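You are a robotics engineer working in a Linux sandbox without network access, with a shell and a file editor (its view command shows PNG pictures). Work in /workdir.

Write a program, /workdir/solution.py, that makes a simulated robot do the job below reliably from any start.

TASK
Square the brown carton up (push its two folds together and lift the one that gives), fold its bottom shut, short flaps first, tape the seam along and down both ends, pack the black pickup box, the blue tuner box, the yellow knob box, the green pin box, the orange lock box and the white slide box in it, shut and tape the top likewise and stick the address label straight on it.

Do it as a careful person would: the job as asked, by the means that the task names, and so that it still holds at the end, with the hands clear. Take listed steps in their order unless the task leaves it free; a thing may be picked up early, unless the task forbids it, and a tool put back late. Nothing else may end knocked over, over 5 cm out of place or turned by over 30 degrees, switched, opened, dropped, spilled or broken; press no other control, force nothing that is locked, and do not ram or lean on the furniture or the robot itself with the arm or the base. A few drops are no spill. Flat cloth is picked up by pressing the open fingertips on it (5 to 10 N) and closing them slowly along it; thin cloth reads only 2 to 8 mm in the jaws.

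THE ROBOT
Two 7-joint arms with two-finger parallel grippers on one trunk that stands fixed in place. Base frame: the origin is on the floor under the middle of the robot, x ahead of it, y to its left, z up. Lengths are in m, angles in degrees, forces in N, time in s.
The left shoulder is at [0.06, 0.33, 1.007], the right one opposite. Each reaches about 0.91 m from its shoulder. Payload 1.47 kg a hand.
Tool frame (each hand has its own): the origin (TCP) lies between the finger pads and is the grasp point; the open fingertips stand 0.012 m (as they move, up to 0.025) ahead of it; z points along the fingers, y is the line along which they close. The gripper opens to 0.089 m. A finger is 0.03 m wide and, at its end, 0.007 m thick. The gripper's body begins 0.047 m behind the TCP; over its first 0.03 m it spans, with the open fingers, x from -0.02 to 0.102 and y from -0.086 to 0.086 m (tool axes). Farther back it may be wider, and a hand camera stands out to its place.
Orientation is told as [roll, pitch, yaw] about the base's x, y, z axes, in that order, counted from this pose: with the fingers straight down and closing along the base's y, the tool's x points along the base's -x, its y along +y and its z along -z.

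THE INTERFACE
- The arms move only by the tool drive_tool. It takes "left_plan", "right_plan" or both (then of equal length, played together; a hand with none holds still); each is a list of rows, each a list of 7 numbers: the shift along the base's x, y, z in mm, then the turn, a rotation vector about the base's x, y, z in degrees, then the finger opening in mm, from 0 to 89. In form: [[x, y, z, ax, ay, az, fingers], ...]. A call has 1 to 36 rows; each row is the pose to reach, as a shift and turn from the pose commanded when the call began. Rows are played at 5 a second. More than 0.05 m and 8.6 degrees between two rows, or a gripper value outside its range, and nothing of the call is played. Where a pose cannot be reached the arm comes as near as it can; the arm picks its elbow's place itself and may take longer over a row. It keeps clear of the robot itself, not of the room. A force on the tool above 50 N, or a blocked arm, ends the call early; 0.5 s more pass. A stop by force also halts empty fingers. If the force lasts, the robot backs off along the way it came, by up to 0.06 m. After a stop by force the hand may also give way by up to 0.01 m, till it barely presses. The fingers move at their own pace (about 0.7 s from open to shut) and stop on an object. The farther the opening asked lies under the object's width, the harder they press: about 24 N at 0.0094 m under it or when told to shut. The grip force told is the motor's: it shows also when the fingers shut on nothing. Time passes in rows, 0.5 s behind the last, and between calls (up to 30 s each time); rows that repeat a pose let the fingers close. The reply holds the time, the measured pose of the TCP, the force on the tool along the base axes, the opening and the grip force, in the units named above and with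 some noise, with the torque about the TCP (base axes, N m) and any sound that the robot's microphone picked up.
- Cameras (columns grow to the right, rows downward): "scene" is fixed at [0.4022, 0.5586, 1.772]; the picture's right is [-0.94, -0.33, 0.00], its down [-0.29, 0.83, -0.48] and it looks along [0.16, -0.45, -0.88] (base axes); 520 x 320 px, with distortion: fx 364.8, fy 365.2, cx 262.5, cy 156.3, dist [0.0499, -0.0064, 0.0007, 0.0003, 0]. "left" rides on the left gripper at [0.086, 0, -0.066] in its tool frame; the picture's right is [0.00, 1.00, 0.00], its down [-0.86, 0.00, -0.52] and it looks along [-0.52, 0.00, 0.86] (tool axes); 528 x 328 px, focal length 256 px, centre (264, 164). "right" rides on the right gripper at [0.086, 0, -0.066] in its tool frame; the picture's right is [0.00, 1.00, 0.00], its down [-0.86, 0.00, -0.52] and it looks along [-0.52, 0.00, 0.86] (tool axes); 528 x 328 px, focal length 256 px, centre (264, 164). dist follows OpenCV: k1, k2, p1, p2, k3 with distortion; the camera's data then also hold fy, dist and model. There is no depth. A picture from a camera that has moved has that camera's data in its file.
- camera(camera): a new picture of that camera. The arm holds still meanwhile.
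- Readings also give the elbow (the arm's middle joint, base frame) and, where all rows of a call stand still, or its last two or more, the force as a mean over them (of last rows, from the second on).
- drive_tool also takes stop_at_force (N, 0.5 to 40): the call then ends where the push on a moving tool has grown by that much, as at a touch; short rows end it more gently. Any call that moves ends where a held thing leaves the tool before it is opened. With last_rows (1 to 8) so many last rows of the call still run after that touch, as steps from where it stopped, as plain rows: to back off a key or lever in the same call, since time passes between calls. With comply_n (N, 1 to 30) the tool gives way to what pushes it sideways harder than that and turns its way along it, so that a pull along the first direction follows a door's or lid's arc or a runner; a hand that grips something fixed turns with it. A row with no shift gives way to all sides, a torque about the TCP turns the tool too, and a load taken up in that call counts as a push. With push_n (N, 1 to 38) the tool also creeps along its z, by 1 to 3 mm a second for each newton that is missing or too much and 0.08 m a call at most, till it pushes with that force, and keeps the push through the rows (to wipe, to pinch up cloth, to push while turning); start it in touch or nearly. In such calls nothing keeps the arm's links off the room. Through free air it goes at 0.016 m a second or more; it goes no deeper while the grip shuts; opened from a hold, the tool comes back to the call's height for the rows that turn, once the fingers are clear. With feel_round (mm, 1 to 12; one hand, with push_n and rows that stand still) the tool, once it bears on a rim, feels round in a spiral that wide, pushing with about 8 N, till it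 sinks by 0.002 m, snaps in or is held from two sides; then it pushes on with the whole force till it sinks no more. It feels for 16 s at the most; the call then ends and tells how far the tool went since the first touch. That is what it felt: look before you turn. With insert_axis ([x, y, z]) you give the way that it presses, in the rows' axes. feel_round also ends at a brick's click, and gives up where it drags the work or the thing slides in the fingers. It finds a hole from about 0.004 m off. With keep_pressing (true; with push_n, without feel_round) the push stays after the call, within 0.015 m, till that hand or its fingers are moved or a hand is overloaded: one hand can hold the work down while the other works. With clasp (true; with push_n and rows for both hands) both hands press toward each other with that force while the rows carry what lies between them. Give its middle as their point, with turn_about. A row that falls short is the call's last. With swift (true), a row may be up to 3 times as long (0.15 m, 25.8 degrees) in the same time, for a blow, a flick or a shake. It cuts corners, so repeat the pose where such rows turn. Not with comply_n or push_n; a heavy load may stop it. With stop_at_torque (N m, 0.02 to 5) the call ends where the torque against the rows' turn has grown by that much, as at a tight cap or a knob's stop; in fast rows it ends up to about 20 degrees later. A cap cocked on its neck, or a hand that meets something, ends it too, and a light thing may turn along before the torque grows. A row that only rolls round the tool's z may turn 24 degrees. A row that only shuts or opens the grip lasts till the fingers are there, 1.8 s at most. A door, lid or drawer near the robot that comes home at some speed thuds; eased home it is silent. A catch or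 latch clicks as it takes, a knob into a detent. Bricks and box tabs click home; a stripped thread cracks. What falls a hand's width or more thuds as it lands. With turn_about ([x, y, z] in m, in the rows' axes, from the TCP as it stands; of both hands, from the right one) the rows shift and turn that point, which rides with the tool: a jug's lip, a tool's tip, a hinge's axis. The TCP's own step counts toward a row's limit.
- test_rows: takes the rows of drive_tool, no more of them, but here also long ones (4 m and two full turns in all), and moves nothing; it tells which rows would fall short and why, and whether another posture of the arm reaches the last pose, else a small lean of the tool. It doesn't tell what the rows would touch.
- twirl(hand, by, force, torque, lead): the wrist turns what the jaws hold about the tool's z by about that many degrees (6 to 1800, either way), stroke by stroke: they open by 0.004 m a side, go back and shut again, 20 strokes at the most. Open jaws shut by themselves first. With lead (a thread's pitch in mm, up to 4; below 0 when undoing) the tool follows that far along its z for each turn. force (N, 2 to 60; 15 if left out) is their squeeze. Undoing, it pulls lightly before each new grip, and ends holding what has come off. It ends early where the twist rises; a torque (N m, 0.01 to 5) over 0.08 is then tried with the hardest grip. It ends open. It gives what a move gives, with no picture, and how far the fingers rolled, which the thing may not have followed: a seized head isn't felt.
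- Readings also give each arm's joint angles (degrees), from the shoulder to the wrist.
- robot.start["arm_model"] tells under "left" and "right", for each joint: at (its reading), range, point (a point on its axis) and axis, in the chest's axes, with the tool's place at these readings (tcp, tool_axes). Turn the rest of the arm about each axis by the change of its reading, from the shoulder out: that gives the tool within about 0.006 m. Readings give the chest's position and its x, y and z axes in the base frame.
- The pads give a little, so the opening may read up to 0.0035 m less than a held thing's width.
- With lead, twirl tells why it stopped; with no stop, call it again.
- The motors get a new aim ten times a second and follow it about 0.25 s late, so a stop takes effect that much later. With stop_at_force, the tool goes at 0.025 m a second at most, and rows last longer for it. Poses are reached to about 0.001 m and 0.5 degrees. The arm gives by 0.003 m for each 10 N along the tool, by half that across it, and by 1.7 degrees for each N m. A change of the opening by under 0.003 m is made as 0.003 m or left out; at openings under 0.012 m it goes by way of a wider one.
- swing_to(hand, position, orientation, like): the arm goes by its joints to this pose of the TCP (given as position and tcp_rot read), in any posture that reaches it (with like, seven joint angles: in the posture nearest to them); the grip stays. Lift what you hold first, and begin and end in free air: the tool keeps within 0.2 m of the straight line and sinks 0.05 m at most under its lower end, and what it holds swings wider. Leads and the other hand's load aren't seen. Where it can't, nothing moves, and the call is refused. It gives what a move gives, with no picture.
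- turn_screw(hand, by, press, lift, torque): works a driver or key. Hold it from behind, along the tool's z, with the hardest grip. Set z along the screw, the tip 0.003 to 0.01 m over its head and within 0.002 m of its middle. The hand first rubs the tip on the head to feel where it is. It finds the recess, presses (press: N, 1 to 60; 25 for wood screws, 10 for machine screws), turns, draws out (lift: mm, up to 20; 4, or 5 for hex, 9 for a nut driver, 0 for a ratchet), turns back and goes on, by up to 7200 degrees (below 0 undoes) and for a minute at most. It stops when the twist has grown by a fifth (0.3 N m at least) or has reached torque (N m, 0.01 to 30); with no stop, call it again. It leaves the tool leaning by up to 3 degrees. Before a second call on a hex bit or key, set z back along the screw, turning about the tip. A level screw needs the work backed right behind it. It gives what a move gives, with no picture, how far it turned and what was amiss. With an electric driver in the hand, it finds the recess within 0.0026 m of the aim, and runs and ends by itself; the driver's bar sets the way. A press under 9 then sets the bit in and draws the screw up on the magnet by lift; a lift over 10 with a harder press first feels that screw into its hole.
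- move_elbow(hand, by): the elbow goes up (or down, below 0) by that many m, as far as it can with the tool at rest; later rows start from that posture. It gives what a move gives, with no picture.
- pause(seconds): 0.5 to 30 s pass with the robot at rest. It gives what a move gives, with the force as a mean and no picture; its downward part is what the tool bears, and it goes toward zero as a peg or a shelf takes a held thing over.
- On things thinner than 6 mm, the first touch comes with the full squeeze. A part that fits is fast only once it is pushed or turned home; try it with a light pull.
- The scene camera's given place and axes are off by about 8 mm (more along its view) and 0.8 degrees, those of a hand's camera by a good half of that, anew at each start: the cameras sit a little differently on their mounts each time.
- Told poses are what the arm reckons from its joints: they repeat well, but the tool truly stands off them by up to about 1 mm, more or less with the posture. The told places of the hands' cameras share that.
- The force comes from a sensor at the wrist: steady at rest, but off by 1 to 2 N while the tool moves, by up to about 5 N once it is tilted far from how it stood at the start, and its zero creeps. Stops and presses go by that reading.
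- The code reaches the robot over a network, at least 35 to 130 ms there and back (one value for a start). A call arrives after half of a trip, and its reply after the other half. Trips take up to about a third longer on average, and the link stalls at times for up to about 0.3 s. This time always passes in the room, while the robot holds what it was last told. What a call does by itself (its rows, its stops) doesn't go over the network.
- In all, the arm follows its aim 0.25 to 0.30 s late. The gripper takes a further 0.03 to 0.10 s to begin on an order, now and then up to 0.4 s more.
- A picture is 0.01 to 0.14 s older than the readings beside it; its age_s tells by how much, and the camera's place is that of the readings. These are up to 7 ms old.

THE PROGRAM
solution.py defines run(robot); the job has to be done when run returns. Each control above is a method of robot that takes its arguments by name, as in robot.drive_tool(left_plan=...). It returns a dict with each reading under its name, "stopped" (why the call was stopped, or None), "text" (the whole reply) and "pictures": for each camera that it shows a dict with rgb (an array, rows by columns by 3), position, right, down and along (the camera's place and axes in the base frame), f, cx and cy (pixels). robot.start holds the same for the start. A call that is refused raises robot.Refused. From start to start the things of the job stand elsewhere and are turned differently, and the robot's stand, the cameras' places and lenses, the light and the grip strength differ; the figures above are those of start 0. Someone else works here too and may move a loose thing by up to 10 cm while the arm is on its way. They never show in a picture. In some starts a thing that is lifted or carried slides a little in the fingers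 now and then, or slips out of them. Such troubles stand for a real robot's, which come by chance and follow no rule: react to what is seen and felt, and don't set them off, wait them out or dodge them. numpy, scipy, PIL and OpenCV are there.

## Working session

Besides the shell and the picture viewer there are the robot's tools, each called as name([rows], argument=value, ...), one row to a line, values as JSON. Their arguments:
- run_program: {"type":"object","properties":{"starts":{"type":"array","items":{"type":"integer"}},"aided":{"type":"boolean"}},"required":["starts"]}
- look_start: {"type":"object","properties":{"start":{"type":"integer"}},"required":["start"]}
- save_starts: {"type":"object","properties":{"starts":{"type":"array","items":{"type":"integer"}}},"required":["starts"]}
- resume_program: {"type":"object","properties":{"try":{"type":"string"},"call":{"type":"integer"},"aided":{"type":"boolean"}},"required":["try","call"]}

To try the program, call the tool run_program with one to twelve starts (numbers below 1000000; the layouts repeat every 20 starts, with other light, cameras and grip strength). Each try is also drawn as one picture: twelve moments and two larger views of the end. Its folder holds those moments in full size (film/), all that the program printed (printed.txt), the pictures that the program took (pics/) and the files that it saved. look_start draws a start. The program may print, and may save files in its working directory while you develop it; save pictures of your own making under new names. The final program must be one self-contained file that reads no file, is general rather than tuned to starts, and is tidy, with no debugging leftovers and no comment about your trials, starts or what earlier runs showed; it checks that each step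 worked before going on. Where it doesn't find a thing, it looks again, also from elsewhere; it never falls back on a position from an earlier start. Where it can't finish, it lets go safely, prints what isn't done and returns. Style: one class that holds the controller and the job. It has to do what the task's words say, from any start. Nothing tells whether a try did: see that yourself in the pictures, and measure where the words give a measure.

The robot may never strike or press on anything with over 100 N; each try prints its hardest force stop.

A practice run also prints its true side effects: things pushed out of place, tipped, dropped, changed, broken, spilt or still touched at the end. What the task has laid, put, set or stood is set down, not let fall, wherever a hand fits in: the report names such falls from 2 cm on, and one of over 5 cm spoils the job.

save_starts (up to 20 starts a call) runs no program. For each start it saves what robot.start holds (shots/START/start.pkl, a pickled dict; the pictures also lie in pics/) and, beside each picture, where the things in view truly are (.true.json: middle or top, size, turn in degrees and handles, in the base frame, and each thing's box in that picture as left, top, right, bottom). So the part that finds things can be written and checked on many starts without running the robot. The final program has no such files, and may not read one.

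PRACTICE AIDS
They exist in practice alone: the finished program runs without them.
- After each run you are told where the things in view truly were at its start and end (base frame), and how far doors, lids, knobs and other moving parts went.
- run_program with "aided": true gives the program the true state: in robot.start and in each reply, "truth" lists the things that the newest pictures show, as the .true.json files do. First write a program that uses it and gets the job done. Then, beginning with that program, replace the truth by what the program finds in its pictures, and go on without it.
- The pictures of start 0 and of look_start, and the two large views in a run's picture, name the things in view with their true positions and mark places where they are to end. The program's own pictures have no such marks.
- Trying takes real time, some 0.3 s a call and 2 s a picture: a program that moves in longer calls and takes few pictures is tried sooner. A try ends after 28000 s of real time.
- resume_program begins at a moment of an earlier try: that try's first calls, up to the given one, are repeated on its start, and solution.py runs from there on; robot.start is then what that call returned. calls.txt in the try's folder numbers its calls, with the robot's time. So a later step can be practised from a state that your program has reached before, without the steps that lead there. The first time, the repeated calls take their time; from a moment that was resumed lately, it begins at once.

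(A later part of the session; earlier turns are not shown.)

```bash
cd /workdir && cat eyes.py sight.py
```

```text
from sight import *

# Each box: its size, the side that the fingers span, its place in the carton (along, across), the height
# of what it stands on there, and where and how tilted the hand holds it so as to pass between the flaps.
BOXES = {
    'black': ((0.080, 0.045, 0.032), 1, (-0.031, -0.024), 0.006, 0.004, 5),
    'blue': ((0.075, 0.045, 0.030), 1, (0.031, -0.024), 0.006, 0.004, 5),
    'yellow': ((0.052, 0.042, 0.026), 0, (0.0, 0.043), 0.004, -0.005, 26),
    'green': ((0.052, 0.036, 0.022), 0, (0.0, 0.001), 0.039, 0.0, 10),
    'orange': ((0.050, 0.040, 0.026), 0, (0.0, -0.043), 0.039, 0.004, 4),
    'white': ((0.068, 0.030, 0.030), 0, (0.0, 0.044), 0.030, 0.0, 20),
}
LABEL_HALF, FEEDER_TOP = vec(0.03, 0.038, 0.0002), TABLE + 0.0816

# The tape gun, in its own axes: x toward its nose and z along its roller.
GUN_HEIGHT = TABLE + 0.029
HANDLE, HANDLE_HALF, HUB, HUB_RADIUS = vec(-0.0875, -0.018, 0.002), vec(0.0647, 0.0103, 0.0135), vec(0.0363, 0.0087, 0.026), 0.037
GUN_HELD_AT, GUN_HELD_AXES = vec(-0.053, -0.0178, -0.002), frame(vec(sind(46), 0, -cosd(46)), X)


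def ring_edges(centre, radius, count):
    angles = np.arange(count) * 360 / count
    return np.zeros(count, int), centre - HANDLE + radius * level(angles), 2 * np.pi * radius / count * level(angles + 90)


GUN_EDGES = [np.concatenate(parts) for parts in zip(slab_edges([HANDLE_HALF], 0.008), ring_edges(HUB, HUB_RADIUS, 30),
                                                    ring_edges(HUB, 0.0538, 40), ring_edges(vec(0.1407, -0.051, 0.027), 0.0115, 10))]


def gun_seats(states):
    """Where the TCP and the tool's axes are in the gun, for slides along x, y and z and a turn between the pads."""
    return GUN_HELD_AT + states[:, :3], spin(1, np.radians(states[:, 3])) @ GUN_HELD_AXES


def held_gun_slabs(pose, states):
    at, axes = gun_seats(states)
    axes = pose[1] @ axes.transpose(0, 2, 1)
    return pose[0] + np.einsum('nij,nj->ni', axes, HANDLE - at)[:, None], axes[:, None], HANDLE_HALF[None]


def corners(centres, axes, halves):
    return centres[:, None] + (CORNERS * halves[:, None]) @ axes.transpose(0, 2, 1)


def bounding_block(points, heading):
    local = points.reshape(-1, 3) @ turn(Z, heading)
    return turn(Z, heading) @ (local.max(0) + local.min(0)) / 2, heading, np.ptp(local, axis=0) / 2


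class Eyes(Core):

    # ------------------------------------------------------------ looking

    def pictures(self, *cameras):
        arms = np.vstack([self.body(hand)[0] for hand in HANDS])
        pictures = [develop(self.robot.camera(camera=camera)['pictures'][camera], camera, arms) for camera in cameras]
        return self.corrected(pictures) if self.cameras else pictures

    def corrected(self, pictures):
        for picture in pictures:
            error, picture['wood'] = self.cameras[picture['camera']]
            mount(picture, error)
        return pictures

    def calibrate(self, pictures):
        """Learns each camera's colour cast and how it sits on its mount."""
        woods = {camera: wood_colour([picture for picture in pictures if picture['camera'] == camera]) for camera in CAMERAS}
        for picture in pictures:
            picture['wood'] = woods[picture['camera']]
        self.cameras = {camera: (error, woods[camera]) for camera, error in mount_errors(pictures).items()}
        return self.corrected(pictures)

    def look(self, target, distance=0.36, hands=HANDS, other_way=0):
        """Pictures of the target from the hands' cameras and the scene's."""
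        def path(hand, option):
            swing, elevation, roll = option
            return [view_pose(target, distance, heading_of(target - SHOULDER[hand]) + SIDE[hand] * swing, elevation, roll)]

        hands = [hand for hand in hands if hand not in self.busy]
        ways = np.roll([(25, 50), (0, 50), (25, 65), (0, 80), (0, 65), (-20, 55)], -3 * other_way, 0)
        self.enter(path, {hand: [(*way, roll) for way in ways for roll in (0, 90, -90, 180)] for hand in hands})
        return self.pictures(*hands, 'scene')

    def survey_pictures(self):
        """Pictures of the whole bench from five sides with each hand."""
        pictures = []
        for azimuth, elevation, roll in ((0, 80, -60), (35, 62, 60), (0, 60, 0), (-60, 65, 0), (-35, 60, 100)):
            def path(hand, _):
                target = vec(0.56, 0.08 if hand == 'left' else -0.33, TABLE)
                return [view_pose(target, 0.48, -SIDE[hand] * azimuth, elevation, -SIDE[hand] * roll)]

            self.enter(path, {hand: [0] for hand in HANDS})
            pictures += self.pictures(*HANDS)
        return pictures + self.pictures('scene')

    def search(self, name, find, target, hands=HANDS):
        """What find(pictures, reach) tells, first from near the target, then from other sides and farther around it."""
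        for other_way, (distance, reach) in enumerate(((0.36, 0.14), (0.45, 0.25), (None, 0.5))):
            found = find(self.look(target, distance, hands, other_way) if distance else self.survey_pictures(), reach)
            if found is not None:
                return found
        raise RuntimeError(f'{name} is nowhere to be seen')

    def in_the_way(self, but=None):
        """The slabs of the things that may hide another."""
        slabs = [NO_SLABS] + [(centre[None], turn(Z, heading)[None], half[None]) for name, (centre, heading, half) in self.blocks.items()
                              if name in BOXES and name != but]
        if but != 'carton' and 'carton' in self.blocks:
            slabs.append(self.panels)
        return [np.concatenate(parts) for parts in zip(*slabs)]

    # ------------------------------------------------------------ finding

    def find_block(self, pictures, colour, ground, half, middle, reach, others):
        """Centre and heading of a coloured block of these half sizes, within reach of a point at its height."""
        found = [(0, 0, None)]
        for share, spot in colour_spots(pictures, colour, ground, half, middle + 0.4 * half[2] * Z, reach, others):
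            found += [(share, *fit(functools.partial(rigid_slabs, [0 * Z], [half]), pictures, vec(*spot[:2], heading, middle[2]),
                                   vec(0.014, 0.014, 35, 0), others, leads=2)) for heading in (0, 60, 120)]
        share, match, state = max(found, key=lambda one: math.sqrt(one[0]) * one[1])
        self.scores = share, match
        return (state[[0, 1, 3]], wrap(state[2], 180)) if match > 0.33 else None

    def find_label(self, pictures, middle, reach):
        return self.find_block(pictures, 'white', 'black', LABEL_HALF, at_height(middle, FEEDER_TOP), reach, NO_SLABS)

    def find_box(self, name, pictures, middle, reach):
        half = vec(*BOXES[name][0]) / 2
        found = self.find_block(pictures, name, 'wood', half, at_height(middle, TABLE + half[2]), reach, self.in_the_way(name))
        return found and (*found, half)

    def box_is_at(self, name, pictures, block, slack):
        """Whether the pictures show the box within slack of there."""
        centre, heading, half = block
        others = self.in_the_way(name)
        top = centre + (half * np.dstack(np.meshgrid(*[np.linspace(-0.9, 0.9, 12)] * 2, 1))) @ turn(Z, heading).T
        share = colour_share(pictures, name, top, others).mean()
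        match, state = fit(functools.partial(rigid_slabs, [0 * Z], [half]), pictures, vec(*centre[:2], heading, centre[2]),
                           vec(2 * slack, 2 * slack, 20, 0), others, leads=2)
        self.scores = share, match, 1000 * math.dist(state[:2], centre[:2]), state[2] - heading
        return share > 0.1 and match > 0.25 and math.dist(state[:2], centre[:2]) < slack and abs(state[2] - heading) < 1500 * slack

    def find_gun(self, pictures, middle, reach):
        """Centre and heading of the tape gun, sought by its red hub."""
        others, found = self.in_the_way(), [(0, None)]
        for _, spot in colour_spots(pictures, 'red', 'wood', vec(0.033, 0.033, 0), at_height(middle, GUN_HEIGHT + HUB[2]), reach, others):
            found.append(fit(functools.partial(rigid_slabs, [HANDLE - HUB], [HANDLE_HALF]), pictures, vec(*spot[:2], 0, spot[2]),
                             vec(0.008, 0.008, 180, 0), others, GUN_EDGES, draws=4, leads=8))
        match, state = max(found, key=lambda one: one[0])
        self.scores = match,
        return (state[[0, 1, 3]] - turn(Z, state[2]) @ HUB, wrap(state[2])) if match > 0.45 else None

    def refind_gun(self):
        """Centre and heading of the tape gun below the right hand, if it still lies about where it was."""
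        (x, y, z), heading = self.gun
        match, state = fit(functools.partial(rigid_slabs, [HANDLE], [HANDLE_HALF]), self.pictures('right'), vec(x, y, heading, z),
                           vec(0.008, 0.008, 4, 0), NO_SLABS, GUN_EDGES, leads=2)
        self.scores = match,
        return (state[[0, 1, 3]], state[2]) if match > 0.45 else None

    def find_gun_seat(self):
        """How the gun sits in the right hand."""
        match, seat = fit(functools.partial(held_gun_slabs, self.measured('right')), self.pictures('right'), np.zeros(4),
                          vec(0.015, 0.002, 0.01, 10), NO_SLABS, GUN_EDGES)
        self.scores = match,
        return seat if match > 0.2 else None

    def find_carton(self, pictures, guess, reach):
        """The carton's state, first tried near the guess, then up to reach from it."""
        model, flat = functools.partial(carton_slabs, self.lying, self.taped), self.lying and guess[3] < 10
        folds = vec(15, 30, 30, 30, 30) * (0.2 if flat else 1)
        for place, heading, draws in ((0.035, 10, 1), (min(reach, 0.2), 35, 14)):
            match, state = fit(model, pictures, guess, vec(place, place, heading, *folds), self.in_the_way('carton'), draws=draws, leads=4 + draws // 3)
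            self.scores = match, draws
            if match > 0.3:
                return state
        return None

    def carton_is_there(self):
        cameras = [camera for camera in CAMERAS if not self.load.get(camera)]
        match, state = fit(functools.partial(carton_slabs, self.lying, self.taped), self.pictures(*cameras), self.state,
                           vec(0.015, 0.015, 5, 6, 8, 8, 8, 8), self.in_the_way('carton'), leads=2)
        self.scores = match, *(1000 * (state - self.state)[:2]), *(state - self.state)[2:4]
        return match > 0.2 and math.dist(state[:2], self.state[:2]) < 0.007 and abs(state[2] - self.state[2]) < 3
from core import *
from scipy.optimize import least_squares

CAMERAS = (*HANDS, 'scene')
BLURS = 5, 2.5, 1.2, 0.5
NO_SLABS = np.zeros((0, 3)), np.zeros((0, 3, 3)), np.zeros((0, 3))


def develop(data, camera, arms):
    """A picture as a pinhole camera would take it, with its edges, and a mask of what the arms leave clear."""
    rgb, f, centre = np.ascontiguousarray(data['rgb']), data['f'], vec(data['cx'], data['cy'])
    if 'dist' in data:
        given, wanted = (np.array([[f, 0, centre[0]], [0, fy, centre[1]], [0, 0, 1]]) for fy in (data['fy'], f))
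        rgb = cv2.undistort(rgb, given, np.array(data['dist']), None, wanted)
    place, axes = vec(*data['position']), np.column_stack([data['right'], data['down'], data['along']])
    picture = dict(camera=camera, rgb=rgb, f=f, centre=centre - 0.5, told=(place, axes), place=place, axes=axes)
    rays = sight_rays(picture, np.dstack(np.meshgrid(np.arange(rgb.shape[1]), np.arange(rgb.shape[0]))))
    clear = np.pad(np.ones(np.subtract(rgb.shape[:2], 12), bool), 6)
    for ball in arms:
        distance, radius = np.linalg.norm(ball[:3] - place), ball[3] + (0.02 if camera == 'scene' else 0.007)
        if distance > 2 * radius:
            clear &= rays @ (ball[:3] - place) < math.sqrt(distance ** 2 - radius ** 2)
    picture.update(clear=clear, edges=edge_fields(rgb, clear))
    return picture


def edge_fields(rgb, clear):
    """For each blur, how plainly an edge runs through each pixel, as a complex number of twice its normal's angle."""
    red, green, blue = cv2.split(np.log(cv2.GaussianBlur(np.float32(rgb), (0, 0), 0.7) + 12))
    slopes = [cv2.Sobel(plane, -1, 1, 0, scale=1 / 8) + 1j * cv2.Sobel(plane, -1, 0, 1, scale=1 / 8)
              for plane in ((red + green + blue) / 3, 1.5 * (red - green), blue - green)]
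    around = cv2.GaussianBlur(sum(abs(slope) ** 2 for slope in slopes), (0, 0), 2)
    field = sum(slope ** 2 for slope in slopes) / (around + 0.008 ** 2) * clear
    field = np.float32(np.dstack([field.real, field.imag]))
    return {blur: cv2.GaussianBlur(field, (0, 0), blur) * math.hypot(0.8, blur) / 2 for blur in BLURS}


def sight_rays(picture, pixels):
    flat = (pixels - picture['centre']) / picture['f']
    return unit(np.concatenate([flat, np.ones_like(flat[..., :1])], -1)) @ picture['axes'].T


def project(picture, points):
    local = (points - picture['place']) @ picture['axes']
    return picture['centre'] + picture['f'] * local[..., :2] / np.maximum(local[..., 2:], 0.01)


def mount(picture, error):
    """Corrects the camera's told place and axes by a shift and a turn in its own axes."""
    place, axes = picture['told']
    picture.update(place=place + axes @ error[:3], axes=axes @ Rotation.from_rotvec(error[3:]).as_matrix())


def crossing(a, b, pixels_a, pixels_b):
    """Where the pixels' rays from two pictures come nearest, and by how many pixels they miss each other."""
    ray_a, ray_b, base = sight_rays(a, pixels_a), sight_rays(b, pixels_b), b['place'] - a['place']
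    normal = np.cross(ray_a, ray_b)
    far_a, far_b = ((np.cross(base, ray) * normal).sum(1) / (normal ** 2).sum(1) for ray in (ray_b, ray_a))
    points = (a['place'] + far_a[:, None] * ray_a + b['place'] + far_b[:, None] * ray_b) / 2
    return points, unit(normal) @ base / np.hypot(far_a / a['f'], far_b / b['f'])


def mount_errors(pictures):
    """How each camera sits on its mount: such that rays to the same speck meet, those to the table's on the table."""
    sift, specks, pairs = cv2.SIFT_create(contrastThreshold=0.008, enable_precise_upscale=True), [], []
    for picture in pictures:
        keys, looks = sift.detectAndCompute(cv2.cvtColor(picture['rgb'], cv2.COLOR_RGB2GRAY), np.uint8(picture['clear']))
        specks.append((np.array([key.pt for key in keys]), np.sqrt(looks / looks.sum(1, keepdims=True))))
    for i, j in zip(*np.triu_indices(len(pictures), 1)):
        likeness = specks[i][1] @ specks[j][1].T
        second, best = np.sqrt(np.maximum(2 - 2 * np.partition(likeness, -2)[:, -2:], 0)).T
        found = best < 0.8 * second
        pairs.append((pictures[i], pictures[j], specks[i][0][found], specks[j][0][likeness.argmax(1)[found]]))
    wooden = np.concatenate([sample(cv2.blur(coloured(a, 'wood'), (11, 11)), np.vstack([pixels, (0, 0)])[None])[0, :-1] > 0.9 for a, _, pixels, _ in pairs])
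    spread = np.repeat([0.004, 0.007] * 2 + [0.008, 0.012], 3)

    def crossings(errors):
        for picture in pictures:
            mount(picture, (errors * spread).reshape(3, 6)[CAMERAS.index(picture['camera'])])
        return (np.concatenate(parts) for parts in zip(*(crossing(*pair) for pair in pairs)))

    def misfit(errors):
        points, miss = crossings(errors)
        return np.concatenate([miss[good] / 0.5, (points[on_table, 2] - TABLE) / 0.002, 0.5 * errors])

    errors = np.zeros(18)
    for most, flat in ((10, 0), (3, 0), (1.5, 0.005), (1.2, 0.004)):
        points, miss = crossings(errors)
        good = (abs(miss) < most) & (abs(points[:, 2] - TABLE) < 0.3)
        on_table = good & wooden & (abs(points[:, 2] - TABLE) < flat)
        errors = least_squares(misfit, errors, loss='soft_l1', ftol=1e-4).x
    return dict(zip(CAMERAS, (errors * spread).reshape(3, 6)))


def sample(image, pixels):
    """The image's values at pixels given as n x m x 2."""
    return cv2.remap(image, np.float32(pixels), None, cv2.INTER_LINEAR)


def slab_edges(halves, spacing):
    """Points along the edges of slabs: for each its slab, and in that slab's axes its place and its piece of edge."""
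    found = []
    for slab, half in enumerate(halves):
        for axis, length in enumerate(half):
            count = round(2 * length / spacing)
            for corner in CORNERS[CORNERS[:, axis] > 0] * half:
                piece = np.eye(3)[axis] * 2 * length / max(count, 1)
                found += [(slab, corner - (k + 0.5) * piece, piece) for k in range(count)]
    return [np.array(part) for part in zip(*found)]


def hidden(picture, points, slabs):
    """Which of the points lie behind one of the slabs."""
    centres, axes, halves = slabs
    eye = np.einsum('si,sij->sj', picture['place'] - centres, axes)[:, None]
    ways = (points - picture['place']) @ axes + 1e-9
    cuts = [(side * np.maximum(halves[:, None] - 0.0004, 0) - eye) / ways for side in (-1, 1)]
    enter, leave = np.minimum(*cuts).max(2), np.maximum(*cuts).min(2)
    return ((enter < leave) & (enter < 0.998) & (leave > 0)).any(0)


def in_view(picture, points, slabs):
    """Which of the points (n x m x 3) the picture shows, clear of the arms and the slabs."""
    clear = sample(np.uint8(picture['clear']), project(picture, points)) > 0
    return clear & ~hidden(picture, points.reshape(-1, 3), slabs).reshape(clear.shape)


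def edge_match(model, edges, pictures, states, blur, others):
    """For each state, how much of the pictures' edges lies along the model's, as a share of what the first state shows."""
    centres, axes, halves = model(states)
    slab, places, pieces = edges
    points, steps = (np.concatenate([part[slab == k] @ axes[:, k].transpose(0, 2, 1) for k in range(len(halves))], 1)
                     for part in (places, pieces))
    points += centres[:, slab]
    slabs = [np.concatenate(pair) for pair in zip((centres[0], axes[0], halves), others)]
    total, length = np.zeros(len(states)), 50
    for picture in pictures:
        seen = ~hidden(picture, points[0], slabs)
        if seen.any():
            pixels = project(picture, points[:, seen])
            run = (project(picture, points[:, seen] + steps[:, seen]) - pixels) @ [1, 1j]
            field = sample(picture['edges'][blur], pixels) @ [1, -1j]
            total -= (field * run ** 2 / (abs(run) + 1e-6)).real.sum(1)
            length += abs(run[0]) @ sample(np.uint8(picture['clear']), pixels[:1])[0]
    return total / length


# The carton: half sizes between the middles of its walls and outside, and heights from the middle of its walls.
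HALF_LENGTH, HALF_WIDTH, CARD = 0.1072, 0.0717, 0.0035
OUTER = vec(0.109, 0.0735)
SHORT_HINGE, LONG_HINGE, FLAP, SHUT = 0.042, 0.046, 0.070, 0.0475
OPEN = LONG_HINGE + FLAP
CORNERS = np.array([(x, y, z) for x in (-1, 1) for y in (-1, 1) for z in (-1, 1)])


def carton_slabs(lying, taped, states):
    """The carton as slabs (centres, axes, half sizes): four walls, four loose flaps and the four at its other end.

    A state holds x, y, heading, the angle between its walls and the loose flaps' angles: left, right, front, back.
    The loose flaps are on top or, if it lies, toward the robot."""
    shear, along, across = states[:, 3:4], level(states[:, 2]), level(states[:, 2] + 90)
    back, out = (Z + 0 * along, -across) if lying else (across, Z + 0 * along)
    side = cosd(shear) * along + sind(shear) * back
    height = CARD + (HALF_WIDTH - CARD / 2) * sind(shear) if lying else np.full_like(shear, SHUT if taped else OPEN)
    middle = np.hstack([states[:, :2], TABLE + height])
    walls, loose, others = [], [], []
    for k in range(4):
        sign, short = k % 2 * 2 - 1, k < 2
        length, toward = (side, along) if short else (along, side)
        normal = sign * np.cross(length, out) * (1 if short else -1)
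        reach, half = (HALF_LENGTH, HALF_WIDTH) if short else (HALF_WIDTH, HALF_LENGTH)
        centre, hinge = middle + sign * (reach - CARD / 2) * toward + CARD / 2 * normal, SHORT_HINGE if short else LONG_HINGE
        walls.append((centre, np.stack([length, out, normal], -1), (half - CARD / 2, hinge, CARD / 2)))
        for slabs, end, fold in ((loose, out, states[:, 4 + k, None]), (others, -out, 90 * taped)):
            flap = cosd(fold) * end - sind(fold) * normal
            slabs.append((centre + hinge * end + FLAP / 2 * flap, np.stack([length, flap, np.cross(length, flap)], -1),
                          (half - CARD, FLAP / 2, CARD / 2)))
    centres, axes, halves = zip(*walls, *loose, *others)
    return np.stack(centres, 1), np.stack(axes, 1), np.array(halves)


def fit(model, pictures, guess, spread, others=NO_SLABS, edges=None, draws=1, leads=4):
    """How well the model's edges match at best within about spread of the guess, and in which state.

    The first four numbers of a state are searched together, the rest one by one."""
    halves, random, body = model(guess[None])[2], np.random.default_rng(0), np.arange(len(guess)) < 4
    edges = edges or slab_edges(halves, halves.max() / 7)
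    near = np.where(body, spread / draws ** (1 / 3), spread)

    def ranked(state, reach, count, blur):
        states = state + reach * np.vstack([0 * state, random.uniform(-1, 1, (count, len(state)))])
        match = np.concatenate([edge_match(model, edges, pictures, np.vstack([state, part]), blur, others)[1:]
                                for part in np.array_split(states, 1 + count // 1000)])
        match -= 0.004 * (((states - guess) / (spread + 1e-9)) ** 2).sum(1)
        return states[np.argsort(-match)]

    def refined(state, rounds):
        for blur, share, single in rounds:
            for reach in np.diag(spread)[~body & (spread > 0)]:
                state = ranked(state, single * reach, 30, blur)[0]
            state = ranked(state, share * near * body, 200, blur)[0]
        return state

    states, found = ranked(guess, spread * body, 1500 * draws, BLURS[0]), []
    while len(found) < leads and len(states):
        found.append(refined(states[0], [(BLURS[0], 0.3, 1), (BLURS[1], 0.15, 1), (BLURS[2], 0.08, 0.3)]))
        states = states[(abs(states - states[0]) > 0.4 * near + 1e-9).any(1)]
    state = max(found, key=lambda state: edge_match(model, edges, pictures, state[None], BLURS[2], others)[0])
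    state = refined(state, [(BLURS[2], 0.06, 1), (BLURS[3], 0.03, 0.1), (BLURS[3], 0.012, 0.04)])
    return edge_match(model, edges, pictures, state[None], BLURS[2], others)[0], state


WOOD = vec(170, 135, 95)


def wood_colour(pictures):
    """The colour of the bench in a camera's pictures, which tells its cast and the light."""
    grid = np.dstack(np.meshgrid(np.linspace(0.35, 0.8, 60), np.linspace(-0.65, 0.4, 120), TABLE))
    colours = np.vstack([np.float32(sample(picture['rgb'], pixels)[sample(np.uint8(picture['clear']), pixels) > 0])
                         for picture in pictures for pixels in [project(picture, grid)]])
    red, green, blue = colours.T
    return np.median(colours[(red > 1.15 * green) & (red < 1.7 * green) & (green > 1.25 * blue) & (green < 2.3 * blue) & (red > 70)], 0)


# Ranges of hue, saturation and value, once the light's cast is taken out. Glossy black may shine grey.
COLOURS = {'black': [((0, 0, 0), (360, 1, 0.13)), ((0, 0, 0), (360, 0.4, 0.33)), ((0, 0, 0), (360, 0.16, 0.55))],
           'blue': [((195, 0.2, 0.1), (245, 1, 9))], 'yellow': [((40, 0.42, 0.25), (60, 1, 9))],
           'green': [((95, 0.18, 0.1), (175, 1, 9))], 'orange': [((10, 0.5, 0.25), (27, 1, 9))],
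           'white': [((0, 0, 0.45), (360, 0.22, 9))], 'red': [((0, 0.35, 0.15), (10, 1, 9)), ((340, 0.35, 0.15), (360, 1, 9))],
           'wood': [((24, 0.25, 0.2), (42, 0.65, 9))]}


def coloured(picture, colour):
    hsv = cv2.cvtColor(np.float32(cv2.GaussianBlur(picture['rgb'], (0, 0), 0.6) / picture['wood'] * WOOD / 255), cv2.COLOR_RGB2HSV)
    return np.float32(np.any([((hsv >= low) & (hsv <= high)).all(2) for low, high in COLOURS[colour]], 0))


def colour_share(pictures, colour, points, others):
    """For points (n x m x 3), the share of the pictures that show them in which they have that colour."""
    seen = np.array([in_view(picture, points, others) for picture in pictures])
    votes = np.array([sample(coloured(picture, colour), project(picture, points)) for picture in pictures])
    return np.float32((seen * votes).sum(0) / (seen.sum(0) + 0.3))


def colour_spots(pictures, colour, ground, half, middle, reach, others):
    """The likeliest places of a level patch of that colour and those half sizes, within reach of a point at its height."""
    step = 0.004
    grid = middle + np.dstack(np.meshgrid(*(np.arange(-size, size, step) for size in reach), 0))
    patch, around = (colour_share(pictures, name, grid, others) for name in (colour, ground))
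    too_large = cv2.morphologyEx(cv2.medianBlur(patch, 5), cv2.MORPH_OPEN, np.ones((25, 25)))
    window, best, spots = step * np.dstack(np.meshgrid(*[np.arange(-20, 21)] * 2, 0)), 0, []
    for heading in range(0, 180, 15):
        outside = (abs(window @ turn(Z, heading)) - half)[..., :2].max(2)
        inner, ring = (part / part.sum() for part in (outside < 0, (outside > 0.004) & (outside < 0.024)))
        own, beside = (cv2.filter2D(share, -1, kernel, borderType=cv2.BORDER_CONSTANT)
                       for share, kernel in ((patch - too_large, inner - ring), (around + too_large, ring)))
        best = np.maximum(best, own * (0.3 + beside))
    while len(spots) < 4 and best.max() > max(0.1, 0.5 * spots[0][0] if spots else 0):
        k = np.unravel_index(best.argmax(), best.shape)
        spots.append((best[k], grid[k]))
        best[np.linalg.norm(grid - grid[k], axis=2) < 1.5 * half.max()] = 0
    return spots


def rigid_slabs(centres, halves, states):
    """Slabs of a level thing; a state holds its x, y, heading and z."""
    axes = np.stack([level(states[:, 2]), level(states[:, 2] + 90), np.tile(Z, (len(states), 1))], -1)
    return states[:, None, [0, 1, 3]] + np.array(centres) @ axes.transpose(0, 2, 1), axes[:, None].repeat(len(halves), 1), np.array(halves)
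```

```bash
cd /workdir && cat shadow.py full_shadow.py mkres.py lg.sh dry.py fake.py vd.py tr.py t7.py
```

```text
"""Dev harness: runs the job on its own vision, logs it against the truth (if aided) and dumps the pictures."""
import sys,pickle,time,traceback,builtins; sys.path.insert(0,'/workdir')
from job import *
from dev import Dev,BOXNAMES
import eyes
np.set_printoptions(linewidth=200,suppress=True)
class Tap:
    def __init__(s,robot): s.r=robot; s.start=robot.start; s.Refused=robot.Refused; s.n=0; s.raw=[]; s.trace=open('trace.pkl','wb')
    def __getattr__(s,k):
        def f(**a):
            s.n+=1
            try: r=getattr(s.r,k)(**a)
            except s.Refused as e: pickle.dump((s.n,k,a,str(e)),s.trace); raise
            pickle.dump((s.n,k,a,{q:v for q,v in r.items() if q not in('pictures','truth')}),s.trace); s.trace.flush()
            if k=='camera': s.raw.append(r)
            return r
        return f
class Shadow(Dev,Job):
    quiet=False; dump=0; known={}
    def insist(s,what,step):
        names=[w for w,_ in s.steps()]; s.k=names.index(what,getattr(s,'k',-1)+1) if what in names else 99
        s.say('STEP',s.k,what); pickle.dump((s.robot.n,{k:v for k,v in s.__dict__.items() if k not in('robot','reply','lastP','lastpics','infos')}),open(f'snap{s.k:02}.pkl','wb'))
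        if s.k<99 and s.k>=getattr(s,'last_step',99): raise KeyboardInterrupt
        ok=Job.insist(s,what,step)
        if not ok: s.gave_up=what
        return ok
    def recover(s): s.mishaps=getattr(s,'mishaps',0)+1; s.say('RECOVER'); Job.recover(s)
    def refind_gun(s):
        r=Job.refind_gun(s); return s.report('regun',s.lastpics,r,s.true(s.lastpics,'red tape gun'),360)
    def carton_is_there(s):
        ok=Job.carton_is_there(s); P=s.lastpics; t,res=s.true_carton(P,s.state); s.keep('there',P,true=t,lying=s.lying,taped=s.taped)
        s.say('BAD'*(not ok),f'd{s.dump} there',ok,np.round(s.scores,2),'' if t is None else f'true off {((t-s.state)*[1000,1000,1,1,1,1,1,1]).round().astype(int)}'); return ok
    def say(s,*a): print(f"#{s.robot.n} t={s.reply['clock']:.0f}",*a,flush=True)
    def pictures(s,*cams):
        arms=np.vstack([s.body(h)[0] for h in HANDS]); s.robot.raw=[]; P=Job.pictures(s,*cams)
        for p,r in zip(P,s.robot.raw):
            d=r['pictures'][p['camera']]; p['truth']={t['name']:t for t in r.get('truth',[])}
            p['raw']=dict({k:v for k,v in d.items() if k!='rgb'},camera=p['camera'],arms=arms,truth=p['truth'],png=cv2.imencode('.png',d['rgb'])[1])
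        s.lastpics=P; return P
    def truth_of(s,P):
        T={}
        for p in P: T.update(p['truth'])
        s.known={**s.known,**T}; return T
    def keep(s,kind,P,**info):
        if getattr(s,'lastP',None) is not P: s.dump+=1; s.lastP=P; s.infos=[]
        s.infos.append(dict(kind=kind,blocks=dict(s.blocks),panels=getattr(s,'panels',None),state=getattr(s,'state',None),**info))
        pickle.dump(dict(clock=s.reply['clock'],infos=s.infos,cameras=s.cameras,pictures=[p['raw'] for p in P]),open(f'look{s.dump:03}.pkl','wb'))
    def report(s,what,P,r,t,period,**info):
        s.keep(what.split()[0],P,true=t,found=r,**info)
        err='NONE' if r is None else '' if t is None else f"err {(1000*(r[0]-t[0])).round(1)} {wrap(r[1]-t[1],period):.1f}"
        bad=r is None or (t is not None and (np.linalg.norm(r[0]-t[0])>.005 or abs(wrap(r[1]-t[1],period))>4))
        s.say('BAD'*int(bad),f'd{s.dump}',what,np.round(s.scores,2),err,'' if r is None else f'at {r[0][:2].round(3)} {r[1]:.0f}'); return r
    def true(s,P,name,turned=0):
        t=s.truth_of(P).get(name)
        if t and t.get('tilt',0)>4: s.say('TILTED',name,t['tilt'])
        return t and (vec(*t['centre']),t['yaw']+turned)
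    def find_label(s,P,*a): return s.report('label',P,Job.find_label(s,P,*a),s.true(P,'address label',90),180,args=a)
    def find_gun(s,P,*a): return s.report('gun',P,Job.find_gun(s,P,*a),s.true(P,'red tape gun'),360,args=a)
    def find_box(s,n,P,*a): return s.report('box '+n,P,Job.find_box(s,n,P,*a),s.true(P,BOXNAMES[n]),180,name=n,args=a)
    def box_is_at(s,n,P,block,slack):
        ok=Job.box_is_at(s,n,P,block,slack); s.report(f'is_at {n} {ok}'+' BAD'*(not ok),P,block,s.true(P,BOXNAMES[n]),180,name=n,args=(block,slack)); return ok
    def find_gun_seat(s):
        r=Job.find_gun_seat(s); P=s.lastpics; t=s.truth_of(P).get('red tape gun'); p,R,_=s.measured('right'); s.keep('seat',P,true=t,pose=s.measured('right'))
        if r is not None: at,ax=gun_seats(r[None])
        s.say('BAD'*(r is None),f'd{s.dump} seat',np.round(s.scores,2),r is not None and (r*[1000,1000,1000,1]).round(1),'w',s.width('right'),t and r is not None and f"err {(1000*(-ax[0].T@at[0]-R.T@(vec(*t['centre'])-p))).round(1)}"); return r
    def true_carton(s,P,st):
        T=s.truth_of(P); swap=s.taped; end='top' if s.taped else 'bottom'; other='bottom' if s.taped else 'top'
        W=['left','right','back','front'] if swap else ['left','right','front','back']
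        names=[f'brown carton {w} wall'.replace(' front wall','') for w in W]+[f'brown carton {w} {e} flap' for e in (end,other) for w in W]
        seen=[k for k,n in enumerate(names) if n in T]; st=st.copy()
        if len(seen)<2: return None,0
        for k in range(4):
            if names[4+k] in T: st[4+k]=T[names[4+k]]['now']
        for w,f in (('left',1),('right',1),('back',-1)):
            if f'brown carton {w} wall' in T:
                a=T[f'brown carton {w} wall']['now']; a=a if f>0 else 180-a; st[3]=180-a if swap else a
        r=least_squares(lambda v:(carton_slabs(s.lying,s.taped,vec(*v,*st[3:])[None])[0][0][seen]-[T[names[k]]['centre'] for k in seen]).ravel(),st[:3],x_scale=[.01,.01,1]); st[:3]=r.x
        return st,1000*abs(r.fun).max()
    def find_carton(s,P,guess,reach):
        r=Job.find_carton(s,P,guess,reach); t,res=s.true_carton(P,guess if r is None else r); k=vec(1000,1000,1,1,1,1,1,1)
        s.keep('carton',P,true=t,found=r,guess=guess,lying=s.lying,taped=s.taped,args=(guess,reach))
        bad=r is None or (t is not None and (abs(r-t)*k>[4,4,2,4,12,12,12,12]).any())
        s.say('BAD'*int(bad),f'd{s.dump} carton',np.round(s.scores,2),'NONE' if r is None else (r*k).round().astype(int),'' if t is None else f"err {((r-t)*k).round().astype(int) if r is not None else (t*k).round()}",f'resid {res:.0f}'*int(res>4)); return r
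def main(robot,cls=Shadow,job=lambda s:s.run()):
    out=sys.stdout; sys.stdout=open('log.txt','w',buffering=1); s=cls(Tap(robot)); t=time.time()
    try: job(s); end='gave up at '+s.gave_up if hasattr(s,'gave_up') else 'finished'
    except KeyboardInterrupt: end='paused'
    except Exception as e: traceback.print_exc(file=sys.stdout); end=f'FAILED {e!r}'
    s.say(end); sys.stdout=out; print(end,f"mishaps {getattr(s,'mishaps',0)} call {s.robot.n} t={s.reply['clock']:.0f} real {time.time()-t:.0f} cpu {time.process_time():.0f}")

def resume(robot,snap,last=99,cls=Shadow):
    def job(s):
        n,d=pickle.load(open(snap,'rb')); k=d['k']; [d.pop(x,0) for x in ('last_step','gave_up','mishaps')]; s.__dict__.update(d); s.k=k-1; s.robot.n+=n; s.last_step=last; s.run(k)
    main(robot,cls,job)
import sys; sys.path.insert(0,'/workdir')
import shadow
def run(robot): shadow.main(robot)
"""python mkres.py RUNDIR STEP [LAST]: writes a solution.py that resumes at that step; prints the call."""
import sys,pickle,glob; sys.path.insert(0,'/workdir')
d=glob.glob(f'/workdir/runs/{sys.argv[1]}*')[0]; f=f'{d}/snap{int(sys.argv[2]):02}.pkl'
open('/workdir/solution.py','w').write(f"import sys; sys.path.insert(0,'/workdir')\nimport shadow\ndef run(robot): shadow.resume(robot,{f!r},{(sys.argv[3:]+[99])[0]})\n")
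print(d[9:],'call',pickle.load(open(f,'rb'))[0])
#!/bin/bash
# lg.sh RUNGLOB : the trouble lines of the logs
for d in runs/$1*; do echo "== ${d#runs/}"; grep -a 'BAD\|Could not\|refused\|lacks\|stop:\|TILTED\|!!\|NOT \|FAILED\|Error\|posture asked\|text:' $d/log.txt | grep -av "text: \['heard: snap'\]" | cut -c1-${W:-190} | head -${N:-9}; done
"""Offline dry run of the whole job on all layouts: python dry.py [verbose layouts]"""
import sys,time,io,contextlib,inspect,traceback; sys.path.insert(0,'/workdir')
from job import *
from dev import Dev,layout,BOXNAMES
from fake import Fake
from multiprocessing import Pool
import pickle,os; G=pickle.load(open('/workdir/guns.pkl','rb')); UNTIL=os.environ.get('UNTIL')
class D(Dev,Job):
    quiet=True; loud=6; fast=True
    def travel(s,goals):
        if not s.fast: return Job.travel(s,goals)
        for h,q in goals.items(): s.swing(h,q)
    def pinch(s,h): s.grip(h,0); s.busy.add(h)
    def press(s,*a): return 0
    def prise(s,move): move([(2,0)]); return .001
    def pictures(s,*c): return []
    def survey_pictures(s): return []
    def calibrate(s,P): return P
    def look(s,*a,**k): s.travel({h:s.home(h) for h in HANDS if h not in s.busy}); return []
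    def find_label(s,P,*a): return vec(*s.T['address label']['centre']),0
    def find_gun(s,P,*a):
        g=G.get(s.n,(-120,-460,3)); return at_height(s.label+vec(g[0],g[1],0)/1000,.879),g[2]
    def refind_gun(s): return s.gun
    def find_box(s,n,P,*a):
        t=s.T[BOXNAMES[n]]; return s.blocks.get(n) or (vec(*t['centre']),t['yaw'],vec(*t['size'])/2)
    def box_is_at(s,*a): return True
    def carton_is_there(s): return True
    def find_gun_seat(s): return np.zeros(4)
    def width(s,h): return 22 if h=='right' and Job.width(s,h)==0 else Job.width(s,h)
    def take_label(s,h,p): s.go(h,p); return 0
    def find_carton(s,P,guess,reach):
        if 'carton' in s.blocks: return guess
        t=s.T['brown carton']; return vec(*(vec(*t['centre'])+.07*level(t['yaw']))[:2],t['yaw'],2,0,0,0,0)
    def insist(s,what,step):
        if what==UNTIL: raise RuntimeError('')
        step(); return True
    def choose(s,*a,**k):
        r=Dev.choose(s,*a,**k); s.last=r[0]; return r
    def enter(s,*a,**k):
        try: return Job.enter(s,*a,**k)
        finally: s.costs.append(([f.function for f in inspect.stack(0)[1:3] if f.function!='approach'][0],s.last))
def one(n):
    out=io.StringIO()
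    with contextlib.redirect_stdout(out):
        s=D(Fake()); s.costs=[]; s.T=layout(n); s.n=n
        try: s.run()
        except RuntimeError as e: print('   FAIL'*bool(str(e)),e)
    return n,s.costs,'\n'.join(l for l in out.getvalue().split('\n') if ' roll ' not in l[:12])
if __name__=='__main__':
    verbose=[int(v) for v in sys.argv[1:]]
    with Pool() as p: R=p.map(one,verbose or range(20),1)
    for n,c,o in R: print(f'{n:2}',' '.join(f"{k.replace('fold_','').replace('bend_','')[:3]}{i}={v:.0f}" for i,(k,v) in enumerate(c) if v>4.5),*[w for w in ('lacks','!!','FAIL') if w in o])
    for n,c,o in R*bool(verbose): print(n,o)
"""Kinematic stand-in for the robot (offline dry runs)."""
from core import *
class Refused(Exception): pass
class Fake:
    Refused=Refused
    def __init__(s,q=None):
        s.q={'left':vec(50.6,-26.7,-15.4,104.8,-7,101,-144.7),'right':vec(49.6,-17.3,-11.8,113.2,-3.5,83.7,-141.2)}
        if q: s.q={h:vec(*q[h]) for h in q}
        s.g={h:88.7 for h in HANDS}; s.calls=0; s.start=s.out(); s.log=[]
    def out(s):
        r={'stopped':None,'text':'','clock':0}; s.calls+=1
        for h in HANDS:
            _,_,p,R=chain(h,s.q[h][None])
            r.update({h+'_position':p[0].tolist(),h+'_tcp_rot':Rotation.from_matrix(R[0]@DOWN).as_euler('xyz',degrees=True).tolist(),h+'_grip_width':s.g[h]/1000,h+'_ft_force':[0,0,0],h+'_torque':[0,0,0],h+'_grip_force':0,h+'_joint angles':s.q[h].tolist()})
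        return r
    def pause(s,seconds): return s.out()
    def swing_to(s,hand,position,orientation,like): s.q[hand]=vec(*like); return s.out()
    def drive_tool(s,**k):
        for h in HANDS:
            if h+'_plan' not in k: continue
            _,_,p,R=chain(h,s.q[h][None]); rows=np.array(k[h+'_plan'])
            run,short=follow(h,s.q[h][None],[(p[0],R[0],0)]+[(p[0]+r[:3]/1000,Rotation.from_rotvec(np.radians(r[3:6])).as_matrix()@R[0],r[6]) for r in rows])
            if short[0]>0.002 or joint_room(run[:,0]).min()<2: print(f'   !! {h} short {1000*short[0]:.0f} mm, joint room {joint_room(run[:,0]).min():.0f}')
            s.q[h]=run[-1,0]; s.g[h]=rows[-1,6]
        return s.out()
import pickle,glob,cv2,numpy as np
from mont import mont
def load(f):
    d=pickle.load(open(f,'rb'))
    for p in d['pictures']: p['rgb']=cv2.imdecode(p['png'],1)
    return d
def bgr(p): return np.ascontiguousarray(p['rgb'][:,:,::-1])
import os,sight
from sight import *
def cal(run):
    f=f'{run}/cal.pkl'
    if not os.path.exists(f): 
        P=[develop(p,p['camera'],p['arms']) for p in load(f'{run}/look001.pkl')['pictures']]
        for p in P: p['wood']=wood_colour([q for q in P if q['camera']==p['camera']])
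        E=mount_errors(P)
        pickle.dump({c:(E[c],wood_colour([p for p in P if p['camera']==c])) for c in E},open(f,'wb'))
    return pickle.load(open(f,'rb'))
def look(f):
    d=load(f); E=cal(os.path.dirname(f)); P=[develop(p,p['camera'],p['arms']) for p in d['pictures']]
    for p,q in zip(P,d['pictures']): mount(p,E[p['camera']][0]); p['wood']=E[p['camera']][1]; p['truth']=q.get('truth')
    return P,d['infos']
def overlay(p,slabs,scale=2,crop=True,edges=None,im=None):
    c,a,h=slabs; c,a=c[0],a[0]; k,pl,pc=edges or slab_edges(h,.004); pts=c[k]+np.einsum('mij,mj->mi',a[k],pl); seen=in_view(p,pts[None],(c,a,h))[0]
    im=cv2.resize(np.uint8(255*(bgr(p)/255)**.7) if im is None else im,None,fx=scale,fy=scale,interpolation=cv2.INTER_CUBIC); u=(project(p,pts)+.5)*scale-.5
    for x,y in u[seen].round().astype(int): im[y,x]=(255,255,0)
    if crop:
        x0,y0=np.clip(u.min(0)-20,0,None).astype(int); x1,y1=np.clip(u.max(0)+20,30,None).astype(int); im=im[y0:y1,x0:x1]
    return im if im.size else np.zeros((8,8,3),np.uint8)
def dump(f):
    """Pictures and infos of a shadow dump, and an Eyes in the state it had."""
    from job import Job
    d=load(f); s=Job.__new__(Job); s.cameras=d['cameras']
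    P=s.corrected([develop(p,p['camera'],p['arms']) for p in d['pictures']])
    for p,q in zip(P,d['pictures']): p['truth']=q['truth']
    return P,d['infos'],s
def restore(s,i):
    s.blocks=dict(i['blocks']); s.panels=i['panels']; s.state=i['state']; s.lying,s.taped=i.get('lying'),i.get('taped'); return s
def crop(p,point,r=.06,size=120,mask=None):
    u=project(p,point); k=p['f']*r/np.linalg.norm(point-p['place']); M=np.float32([[size/2/k,0,size/2-u[0]*size/2/k],[0,size/2/k,size/2-u[1]*size/2/k]])
    im=bgr(p).copy()
    if mask is not None: im[mask>0]=(255,0,255)
    im[~p['clear']]//=2
    return cv2.warpAffine(im,M,(size,size),flags=cv2.INTER_CUBIC)
import pickle,glob,sys; from core import *
np.set_printoptions(linewidth=220,suppress=True)
def trace(d):
    f=open(f'{d}/trace.pkl','rb'); out=[]
    while True:
        try: out.append(pickle.load(f))
        except EOFError: return out
def swings(pattern):
    for d in sorted(glob.glob(pattern)):
        last=None
        for n,k,a,r in trace(d):
            if k=='swing_to' and last: h=a['hand']; yield d,n,h,vec(*last[h+'_joint angles']),vec(*a['like']),r if isinstance(r,str) else vec(*r[h+'_joint angles']),vec(*last[HANDS[h=='left']+'_joint angles']),last
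            if isinstance(r,dict) and 'left_joint angles' in r: last=r
from tr import *
T=trace(sys.argv[1]); a,b=int(sys.argv[2]),int(sys.argv[3]); k0=T[0][0]
for n,k,A,r in T:
    if a<=n<=b and k!='camera' and not isinstance(r,str):
        hs=[h for h in HANDS if h+'_plan' in A or A.get('hand')==h] or HANDS
        print(n,k[:5],*[f"{h[0]} {np.round(A[h+'_plan'][-1][:3],1) if h+'_plan' in A else ''} p{np.round(1000*vec(*r[h+'_position']),1)} F{r[h+'_ft_force']} w{1000*r[h+'_grip_width']:.1f}" for h in hs],*[l[:60] for l in r['text'].split('\n') if l.startswith(('heard','stopped'))])
```

```bash
cd /workdir && cat dev.py | cut -c1-220 | head -60; ls runs | tail -12; ./lg.sh 089
```

```text
from core import *
class Dev:
    def shot(s,*cams):
        T={}
        for c in cams or ('scene',):
            r=s.robot.camera(camera=c); T.update({t['name']:t for t in r.get('truth',[])})
        s.truth=T; return T
    def tell(s,tag='',*cams):
        T=s.shot(*cams); c=T.get('brown carton',{}); short=lambda n:''.join(w[0] for w in n.split()[2:])
        print(f"<{tag}> carton {c.get('centre')} yaw {c.get('yaw')} tilt {c.get('tilt')} |",' '.join(f"{short(n)}={t['now']:.0f}" for n,t in T.items() if 'now' in t)); return T
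    def brief(s,tag='',hands=HANDS):
        r=s.reply
        print(f"[{tag}] t={r['clock']}",*[f"{h[0]}: p={r[h+'_position']} F={r[h+'_ft_force']} w={r[h+'_grip_width']}" for h in hands],*[l for l in r['text'].split('\n') if not l.startswith(('left_','right_','chest','cloc
    def explain(s,paths,start,touched=()):
        out=[]
        for h,p in paths.items():
            poses=[p[0]]+[between(a,b,k) for a,b in zip(p,p[1:]) for k in (.5,1)]
            run,short=follow(h,start[h][None],poses); run=run[:,0]
            shapes=np.array([s.body(h,r[None],p[2])[0] for r,p in zip(run,poses)])
            gaps={n:block_gap(shapes[:2*touched.get(n,99),4:],b) for n,b in s.blocks.items() if touched.get(n,99)}; gaps['table']=(shapes[:,8:-2,2]-shapes[:,8:-2,3]).min(-1)-TABLE
            column=np.array([(*(SHOULDER[o]-Z*d),0.055) for o in HANDS for d in (0,.1,.2)]); gaps['column']=ball_gap(shapes[:,10:],column)-0.02
            n=min(gaps,key=lambda n:gaps[n].min()); st=strain(h,run); k=st.argmax()
            out.append(f"{h[0]}: strain {st[k]:.1f}@{k/2}/{len(p)} q={run[k].round().astype(int).tolist()} short {1000*short[0]:.0f} {n} {1000*gaps[n].min():.0f}@{gaps[n].argmin()/2}")
        return ' | '.join(out)
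    def gap(s):
        a,b=s.body('left')[0],s.body('right')[0]; d=np.linalg.norm(a[:,None,:3]-b[None,:,:3],axis=-1)-a[:,None,3]-b[None,:,3]
        i,j=np.unravel_index(d.argmin(),d.shape); return f"q {s.joints('left').round().tolist()} {s.joints('right').round().tolist()} gap {1000*d.min():.0f} balls {i},{j}"
    def play(s,*a,**k):
        try: return Core.play(s,*a,**k)
        except RuntimeError as e: print('   !!',e,s.gap()); raise
        finally:
            odd=[l for l in s.reply['text'].split('\n') if l and not l.startswith(('left_','right_','chest','clock','heard: rip')) and 'allow a turn' not in l and 'as much as was asked' not in l]
            if odd: print('   text:',odd)
    loud=7; quiet=False
    def choose(s,path,options,**touched):
        import inspect
        r=Core.choose(s,path,options,**touched)
        who=[f.function for f in inspect.stack(0)[1:7] if f.function not in('enter','choose','approach')][0]
        if inspect.stack(0)[1].function!='enter' and inspect.stack(0)[2].function!='enter': return r
        if not s.quiet or r[0]>s.loud: print(f"   {who}: {r[1] and [tuple(np.round(v,3).tolist()) if np.ndim(v) else v for v in r[1].values()]} cost {r[0]:.1f} {getattr(s,'note','')}")
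        if r[0]>s.loud and r[2]: print('      ',s.explain({h:path(h,o) for h,o in r[1].items()},r[2],touched))
        return r
import json,glob
def layout(n):
    T={}
    for f in sorted(glob.glob(f'/workdir/shots/{n}/**/*.true.json',recursive=True)):
        d=json.load(open(f)); d=d if isinstance(d,list) else d.get('things',d)
        T.update({t['name']:t for t in d})
    return T

import pickle
from scipy.optimize import least_squares
from eyes import *
BOXNAMES={'black':'black pickup box','blue':'blue tuner box','yellow':'yellow knob box','green':'green pin box','orange':'orange lock box','white':'white slide box'}
class Aided:
    """Truth in place of vision; dumps pictures with truth."""
    dump=0; known={}
    def pictures(s,*cams):
        arms=np.vstack([s.body(h)[0] for h in HANDS]); out=[]
        for c in cams:
088_start24
088_start25
088_start26
088_start27
088_start28
088_start29
089_start21
089_start24
089_start26
089_start28
089_start31
089_start33
== 089_start21
   stop: stopped in row 3 (right hand): the held thing left the tool; the commanded pose is now the measured one set() [0.0, 69.8]
#327 t=489 BAD d20 carton [0.56 1.  ] [ 559 -198  -59   89   90   83   54   95] err [  1   0   0   0   0  -7 -36   5] 
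   refused left [-40. -79.  91. 133.  46.  12. 138.] it found no way there; nothing moved
   refused left [-22. -69.  63. 126.  25.  17. 138.] it found no way there; nothing moved
   refused left [-40. -79.  91. 133.  46.  12. 138.] it found no way there; nothing moved
   posture asked [-36. -64.  60. 129.  42.  33. 114.] got [-32. -60.  59. 130.  34.  30. 119.]
   posture asked [-41. -69.  58. 136.  57.  36. 135.] got [-35. -61.  57. 137.  45.  29. 143.]
   refused left [-40. -79.  91. 133.  46.  12. 138.] it found no way there; nothing moved
   refused left [-40. -79.  91. 133.  46.  12. 138.] it found no way there; nothing moved
== 089_start24
Could not stand it up: the flap is not between the fingers 0.0
   refused left [  45.   47.   45.  103. -139.   84.   42.] it found no way there; nothing moved
   refused left [  45.   47.   45.  103. -139.   84.   42.] it found no way there; nothing moved
   refused left [  45.   47.   45.  103. -139.   84.   42.] it found no way there; nothing moved
   refused left [  45.   47.   45.  103. -139.   84.   42.] it found no way there; nothing moved
   refused left [  45.   47.   45.  103. -139.   84.   42.] it found no way there; nothing moved
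Could not stand it up: the arms found no way to the work
   refused left [  58.   41.   28.  102. -131.   77.   48.] it found no way there; nothing moved
   refused left [  58.   41.   28.  102. -131.   77.   48.] it found no way there; nothing moved
== 089_start26
   posture asked [ -2.  52.  45.   7.  -5. 147.  88.] got [ -6.  34.  18.  39.  17. 134.  77.]
   refused right [ 71.   5. -28.  84.  93. -36.  41.] it found no way there; nothing moved
   refused right [ 22.  -1. -21.  61.  59. -12.  78.] it found no way there; nothing moved
[19,64 d8 6N*] [-6,64 d8 6N*] [-32,64 d8 6N*] [-58,64 d8 6N*] [-83,64 d8 7N*] [-109,64 d8 3N*] [-123,16 d13 5N*] [-123,-6 d14 5N]    !! a move ended early (row 2: the arm would meet the othe
   text: ['right hand out of reach, approached as far as the arm can: row 2 (row 2: the arm would meet the other arm; short by 0.004 m and 0.0 degrees)']
Could not tape the bottom to the other end: a move ended early (row 2: the arm would meet the other arm; short by 0.004 m and 0.0)
   text: ['right hand out of reach, approached as far as the arm can: row 1 (row 1: the arm would meet the other arm; short by 0.014 m and 0.0 degrees)']
   travel lacks 6 mm
   refused left [-24.  40.  76.  66.  -8.  74.  66.] it found no way there; nothing moved
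== 089_start28
   posture asked [ 43.  24.  54.  27. -75. 140. 101.] got [ 46.  21.  40.  29. -64. 137. 100.]
#62 t=72 BAD d1 carton [0.51 1.  ] [ 577 -202  -88    1   -6   -1    2    4] err [ 0 -1  2 -1 -6 -1  2  4] 
   refused left [-37. -78.  91. 140.  58.   8. 126.] it found no way there; nothing moved
   refused left [-36. -70.  61. 136.  34.  15. 105.] it found no way there; nothing moved
   posture asked [ -20. -102.   43.  166.   45.   37.  133.] got [ 35. -40.  26. 147. 114. -57.  56.]
   posture asked [-29. -90.  67. 153.  52.  22. 130.] got [-11. -19.  73. 135. 102. -57.  58.]
   refused left [-37. -78.  91. 140.  58.   8. 126.] it found no way there; nothing moved
   posture asked [-13. -54.  73. 145.  89. -15. 107.] got [-17. -58.  73. 139. 112. -11.  84.]
   refused left [-37. -78.  91. 140.  58.   8. 126.] it found no way there; nothing moved
== 089_start31
Could not tape the bottom from one end: the hand finds nothing to press on
   refused right [  6. -21.  22.  95. 111. -33.  23.] it found no way there; nothing moved
   refused right [-49.   5.  51. 102.  58.  -9. -28.] it found no way there; nothing moved
#344 t=541 BAD d23 carton [0.49 1.  ] [ 558 -279  -59   88   82   50   59   87] err [  1   0  -1   0  -8 -50 -31  -3] 
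   refused left [-30. -67.  74. 114.  21.  24. 128.] it found no way there; nothing moved
   refused left [-45. -80.  80. 121.  37.  26. 131.] it found no way there; nothing moved
   posture asked [-42. -63.  62. 119.  37.  41. 104.] got [-38. -57.  62. 120.  27.  38. 111.]
   posture asked [-48. -80.  59. 124.  46.  40. 145.] got [-35. -59.  60. 127.   8.  30. 172.]
   refused left [-46. -97.  89. 119.  32.  18. 156.] it found no way there; nothing moved
== 089_start33
   posture asked [ 15. -75.  -2. 145. -12.  65.  78.] got [ 68. -49. -11. 123. 134. -79. -60.]
#331 t=522 BAD d20 carton [0.51 1.  ] [ 491 -253  -66   88   80   82   55   87] err [  0   0   0   0 -10  -8 -35  -3] 
   posture asked [  7. -46.  42. 126.  19.  29. 101.] got [ 22. -39.  32. 126.  -7.  28. 119.]
   posture asked [-24. -76.  72. 135.  39.  22. 130.] got [-22. -71.  71. 136.  29.  19. 137.]
   refused left [-33. -79.  91. 133.  46.  12. 138.] it found no way there; nothing moved
   refused left [-35. -72.  63. 133.  24.  17. 120.] it found no way there; nothing moved
   posture asked [ -18. -101.   47.  163.   36.   36.  146.] got [ 37. -33.  31. 144. 110. -66.  64.]
   posture asked [-25. -90.  69. 148.  41.  24. 142.] got [-27. -26.  92. 126. 109. -55.  56.]
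   refused left [-33. -79.  91. 133.  46.  12. 138.] it found no way there; nothing moved
```

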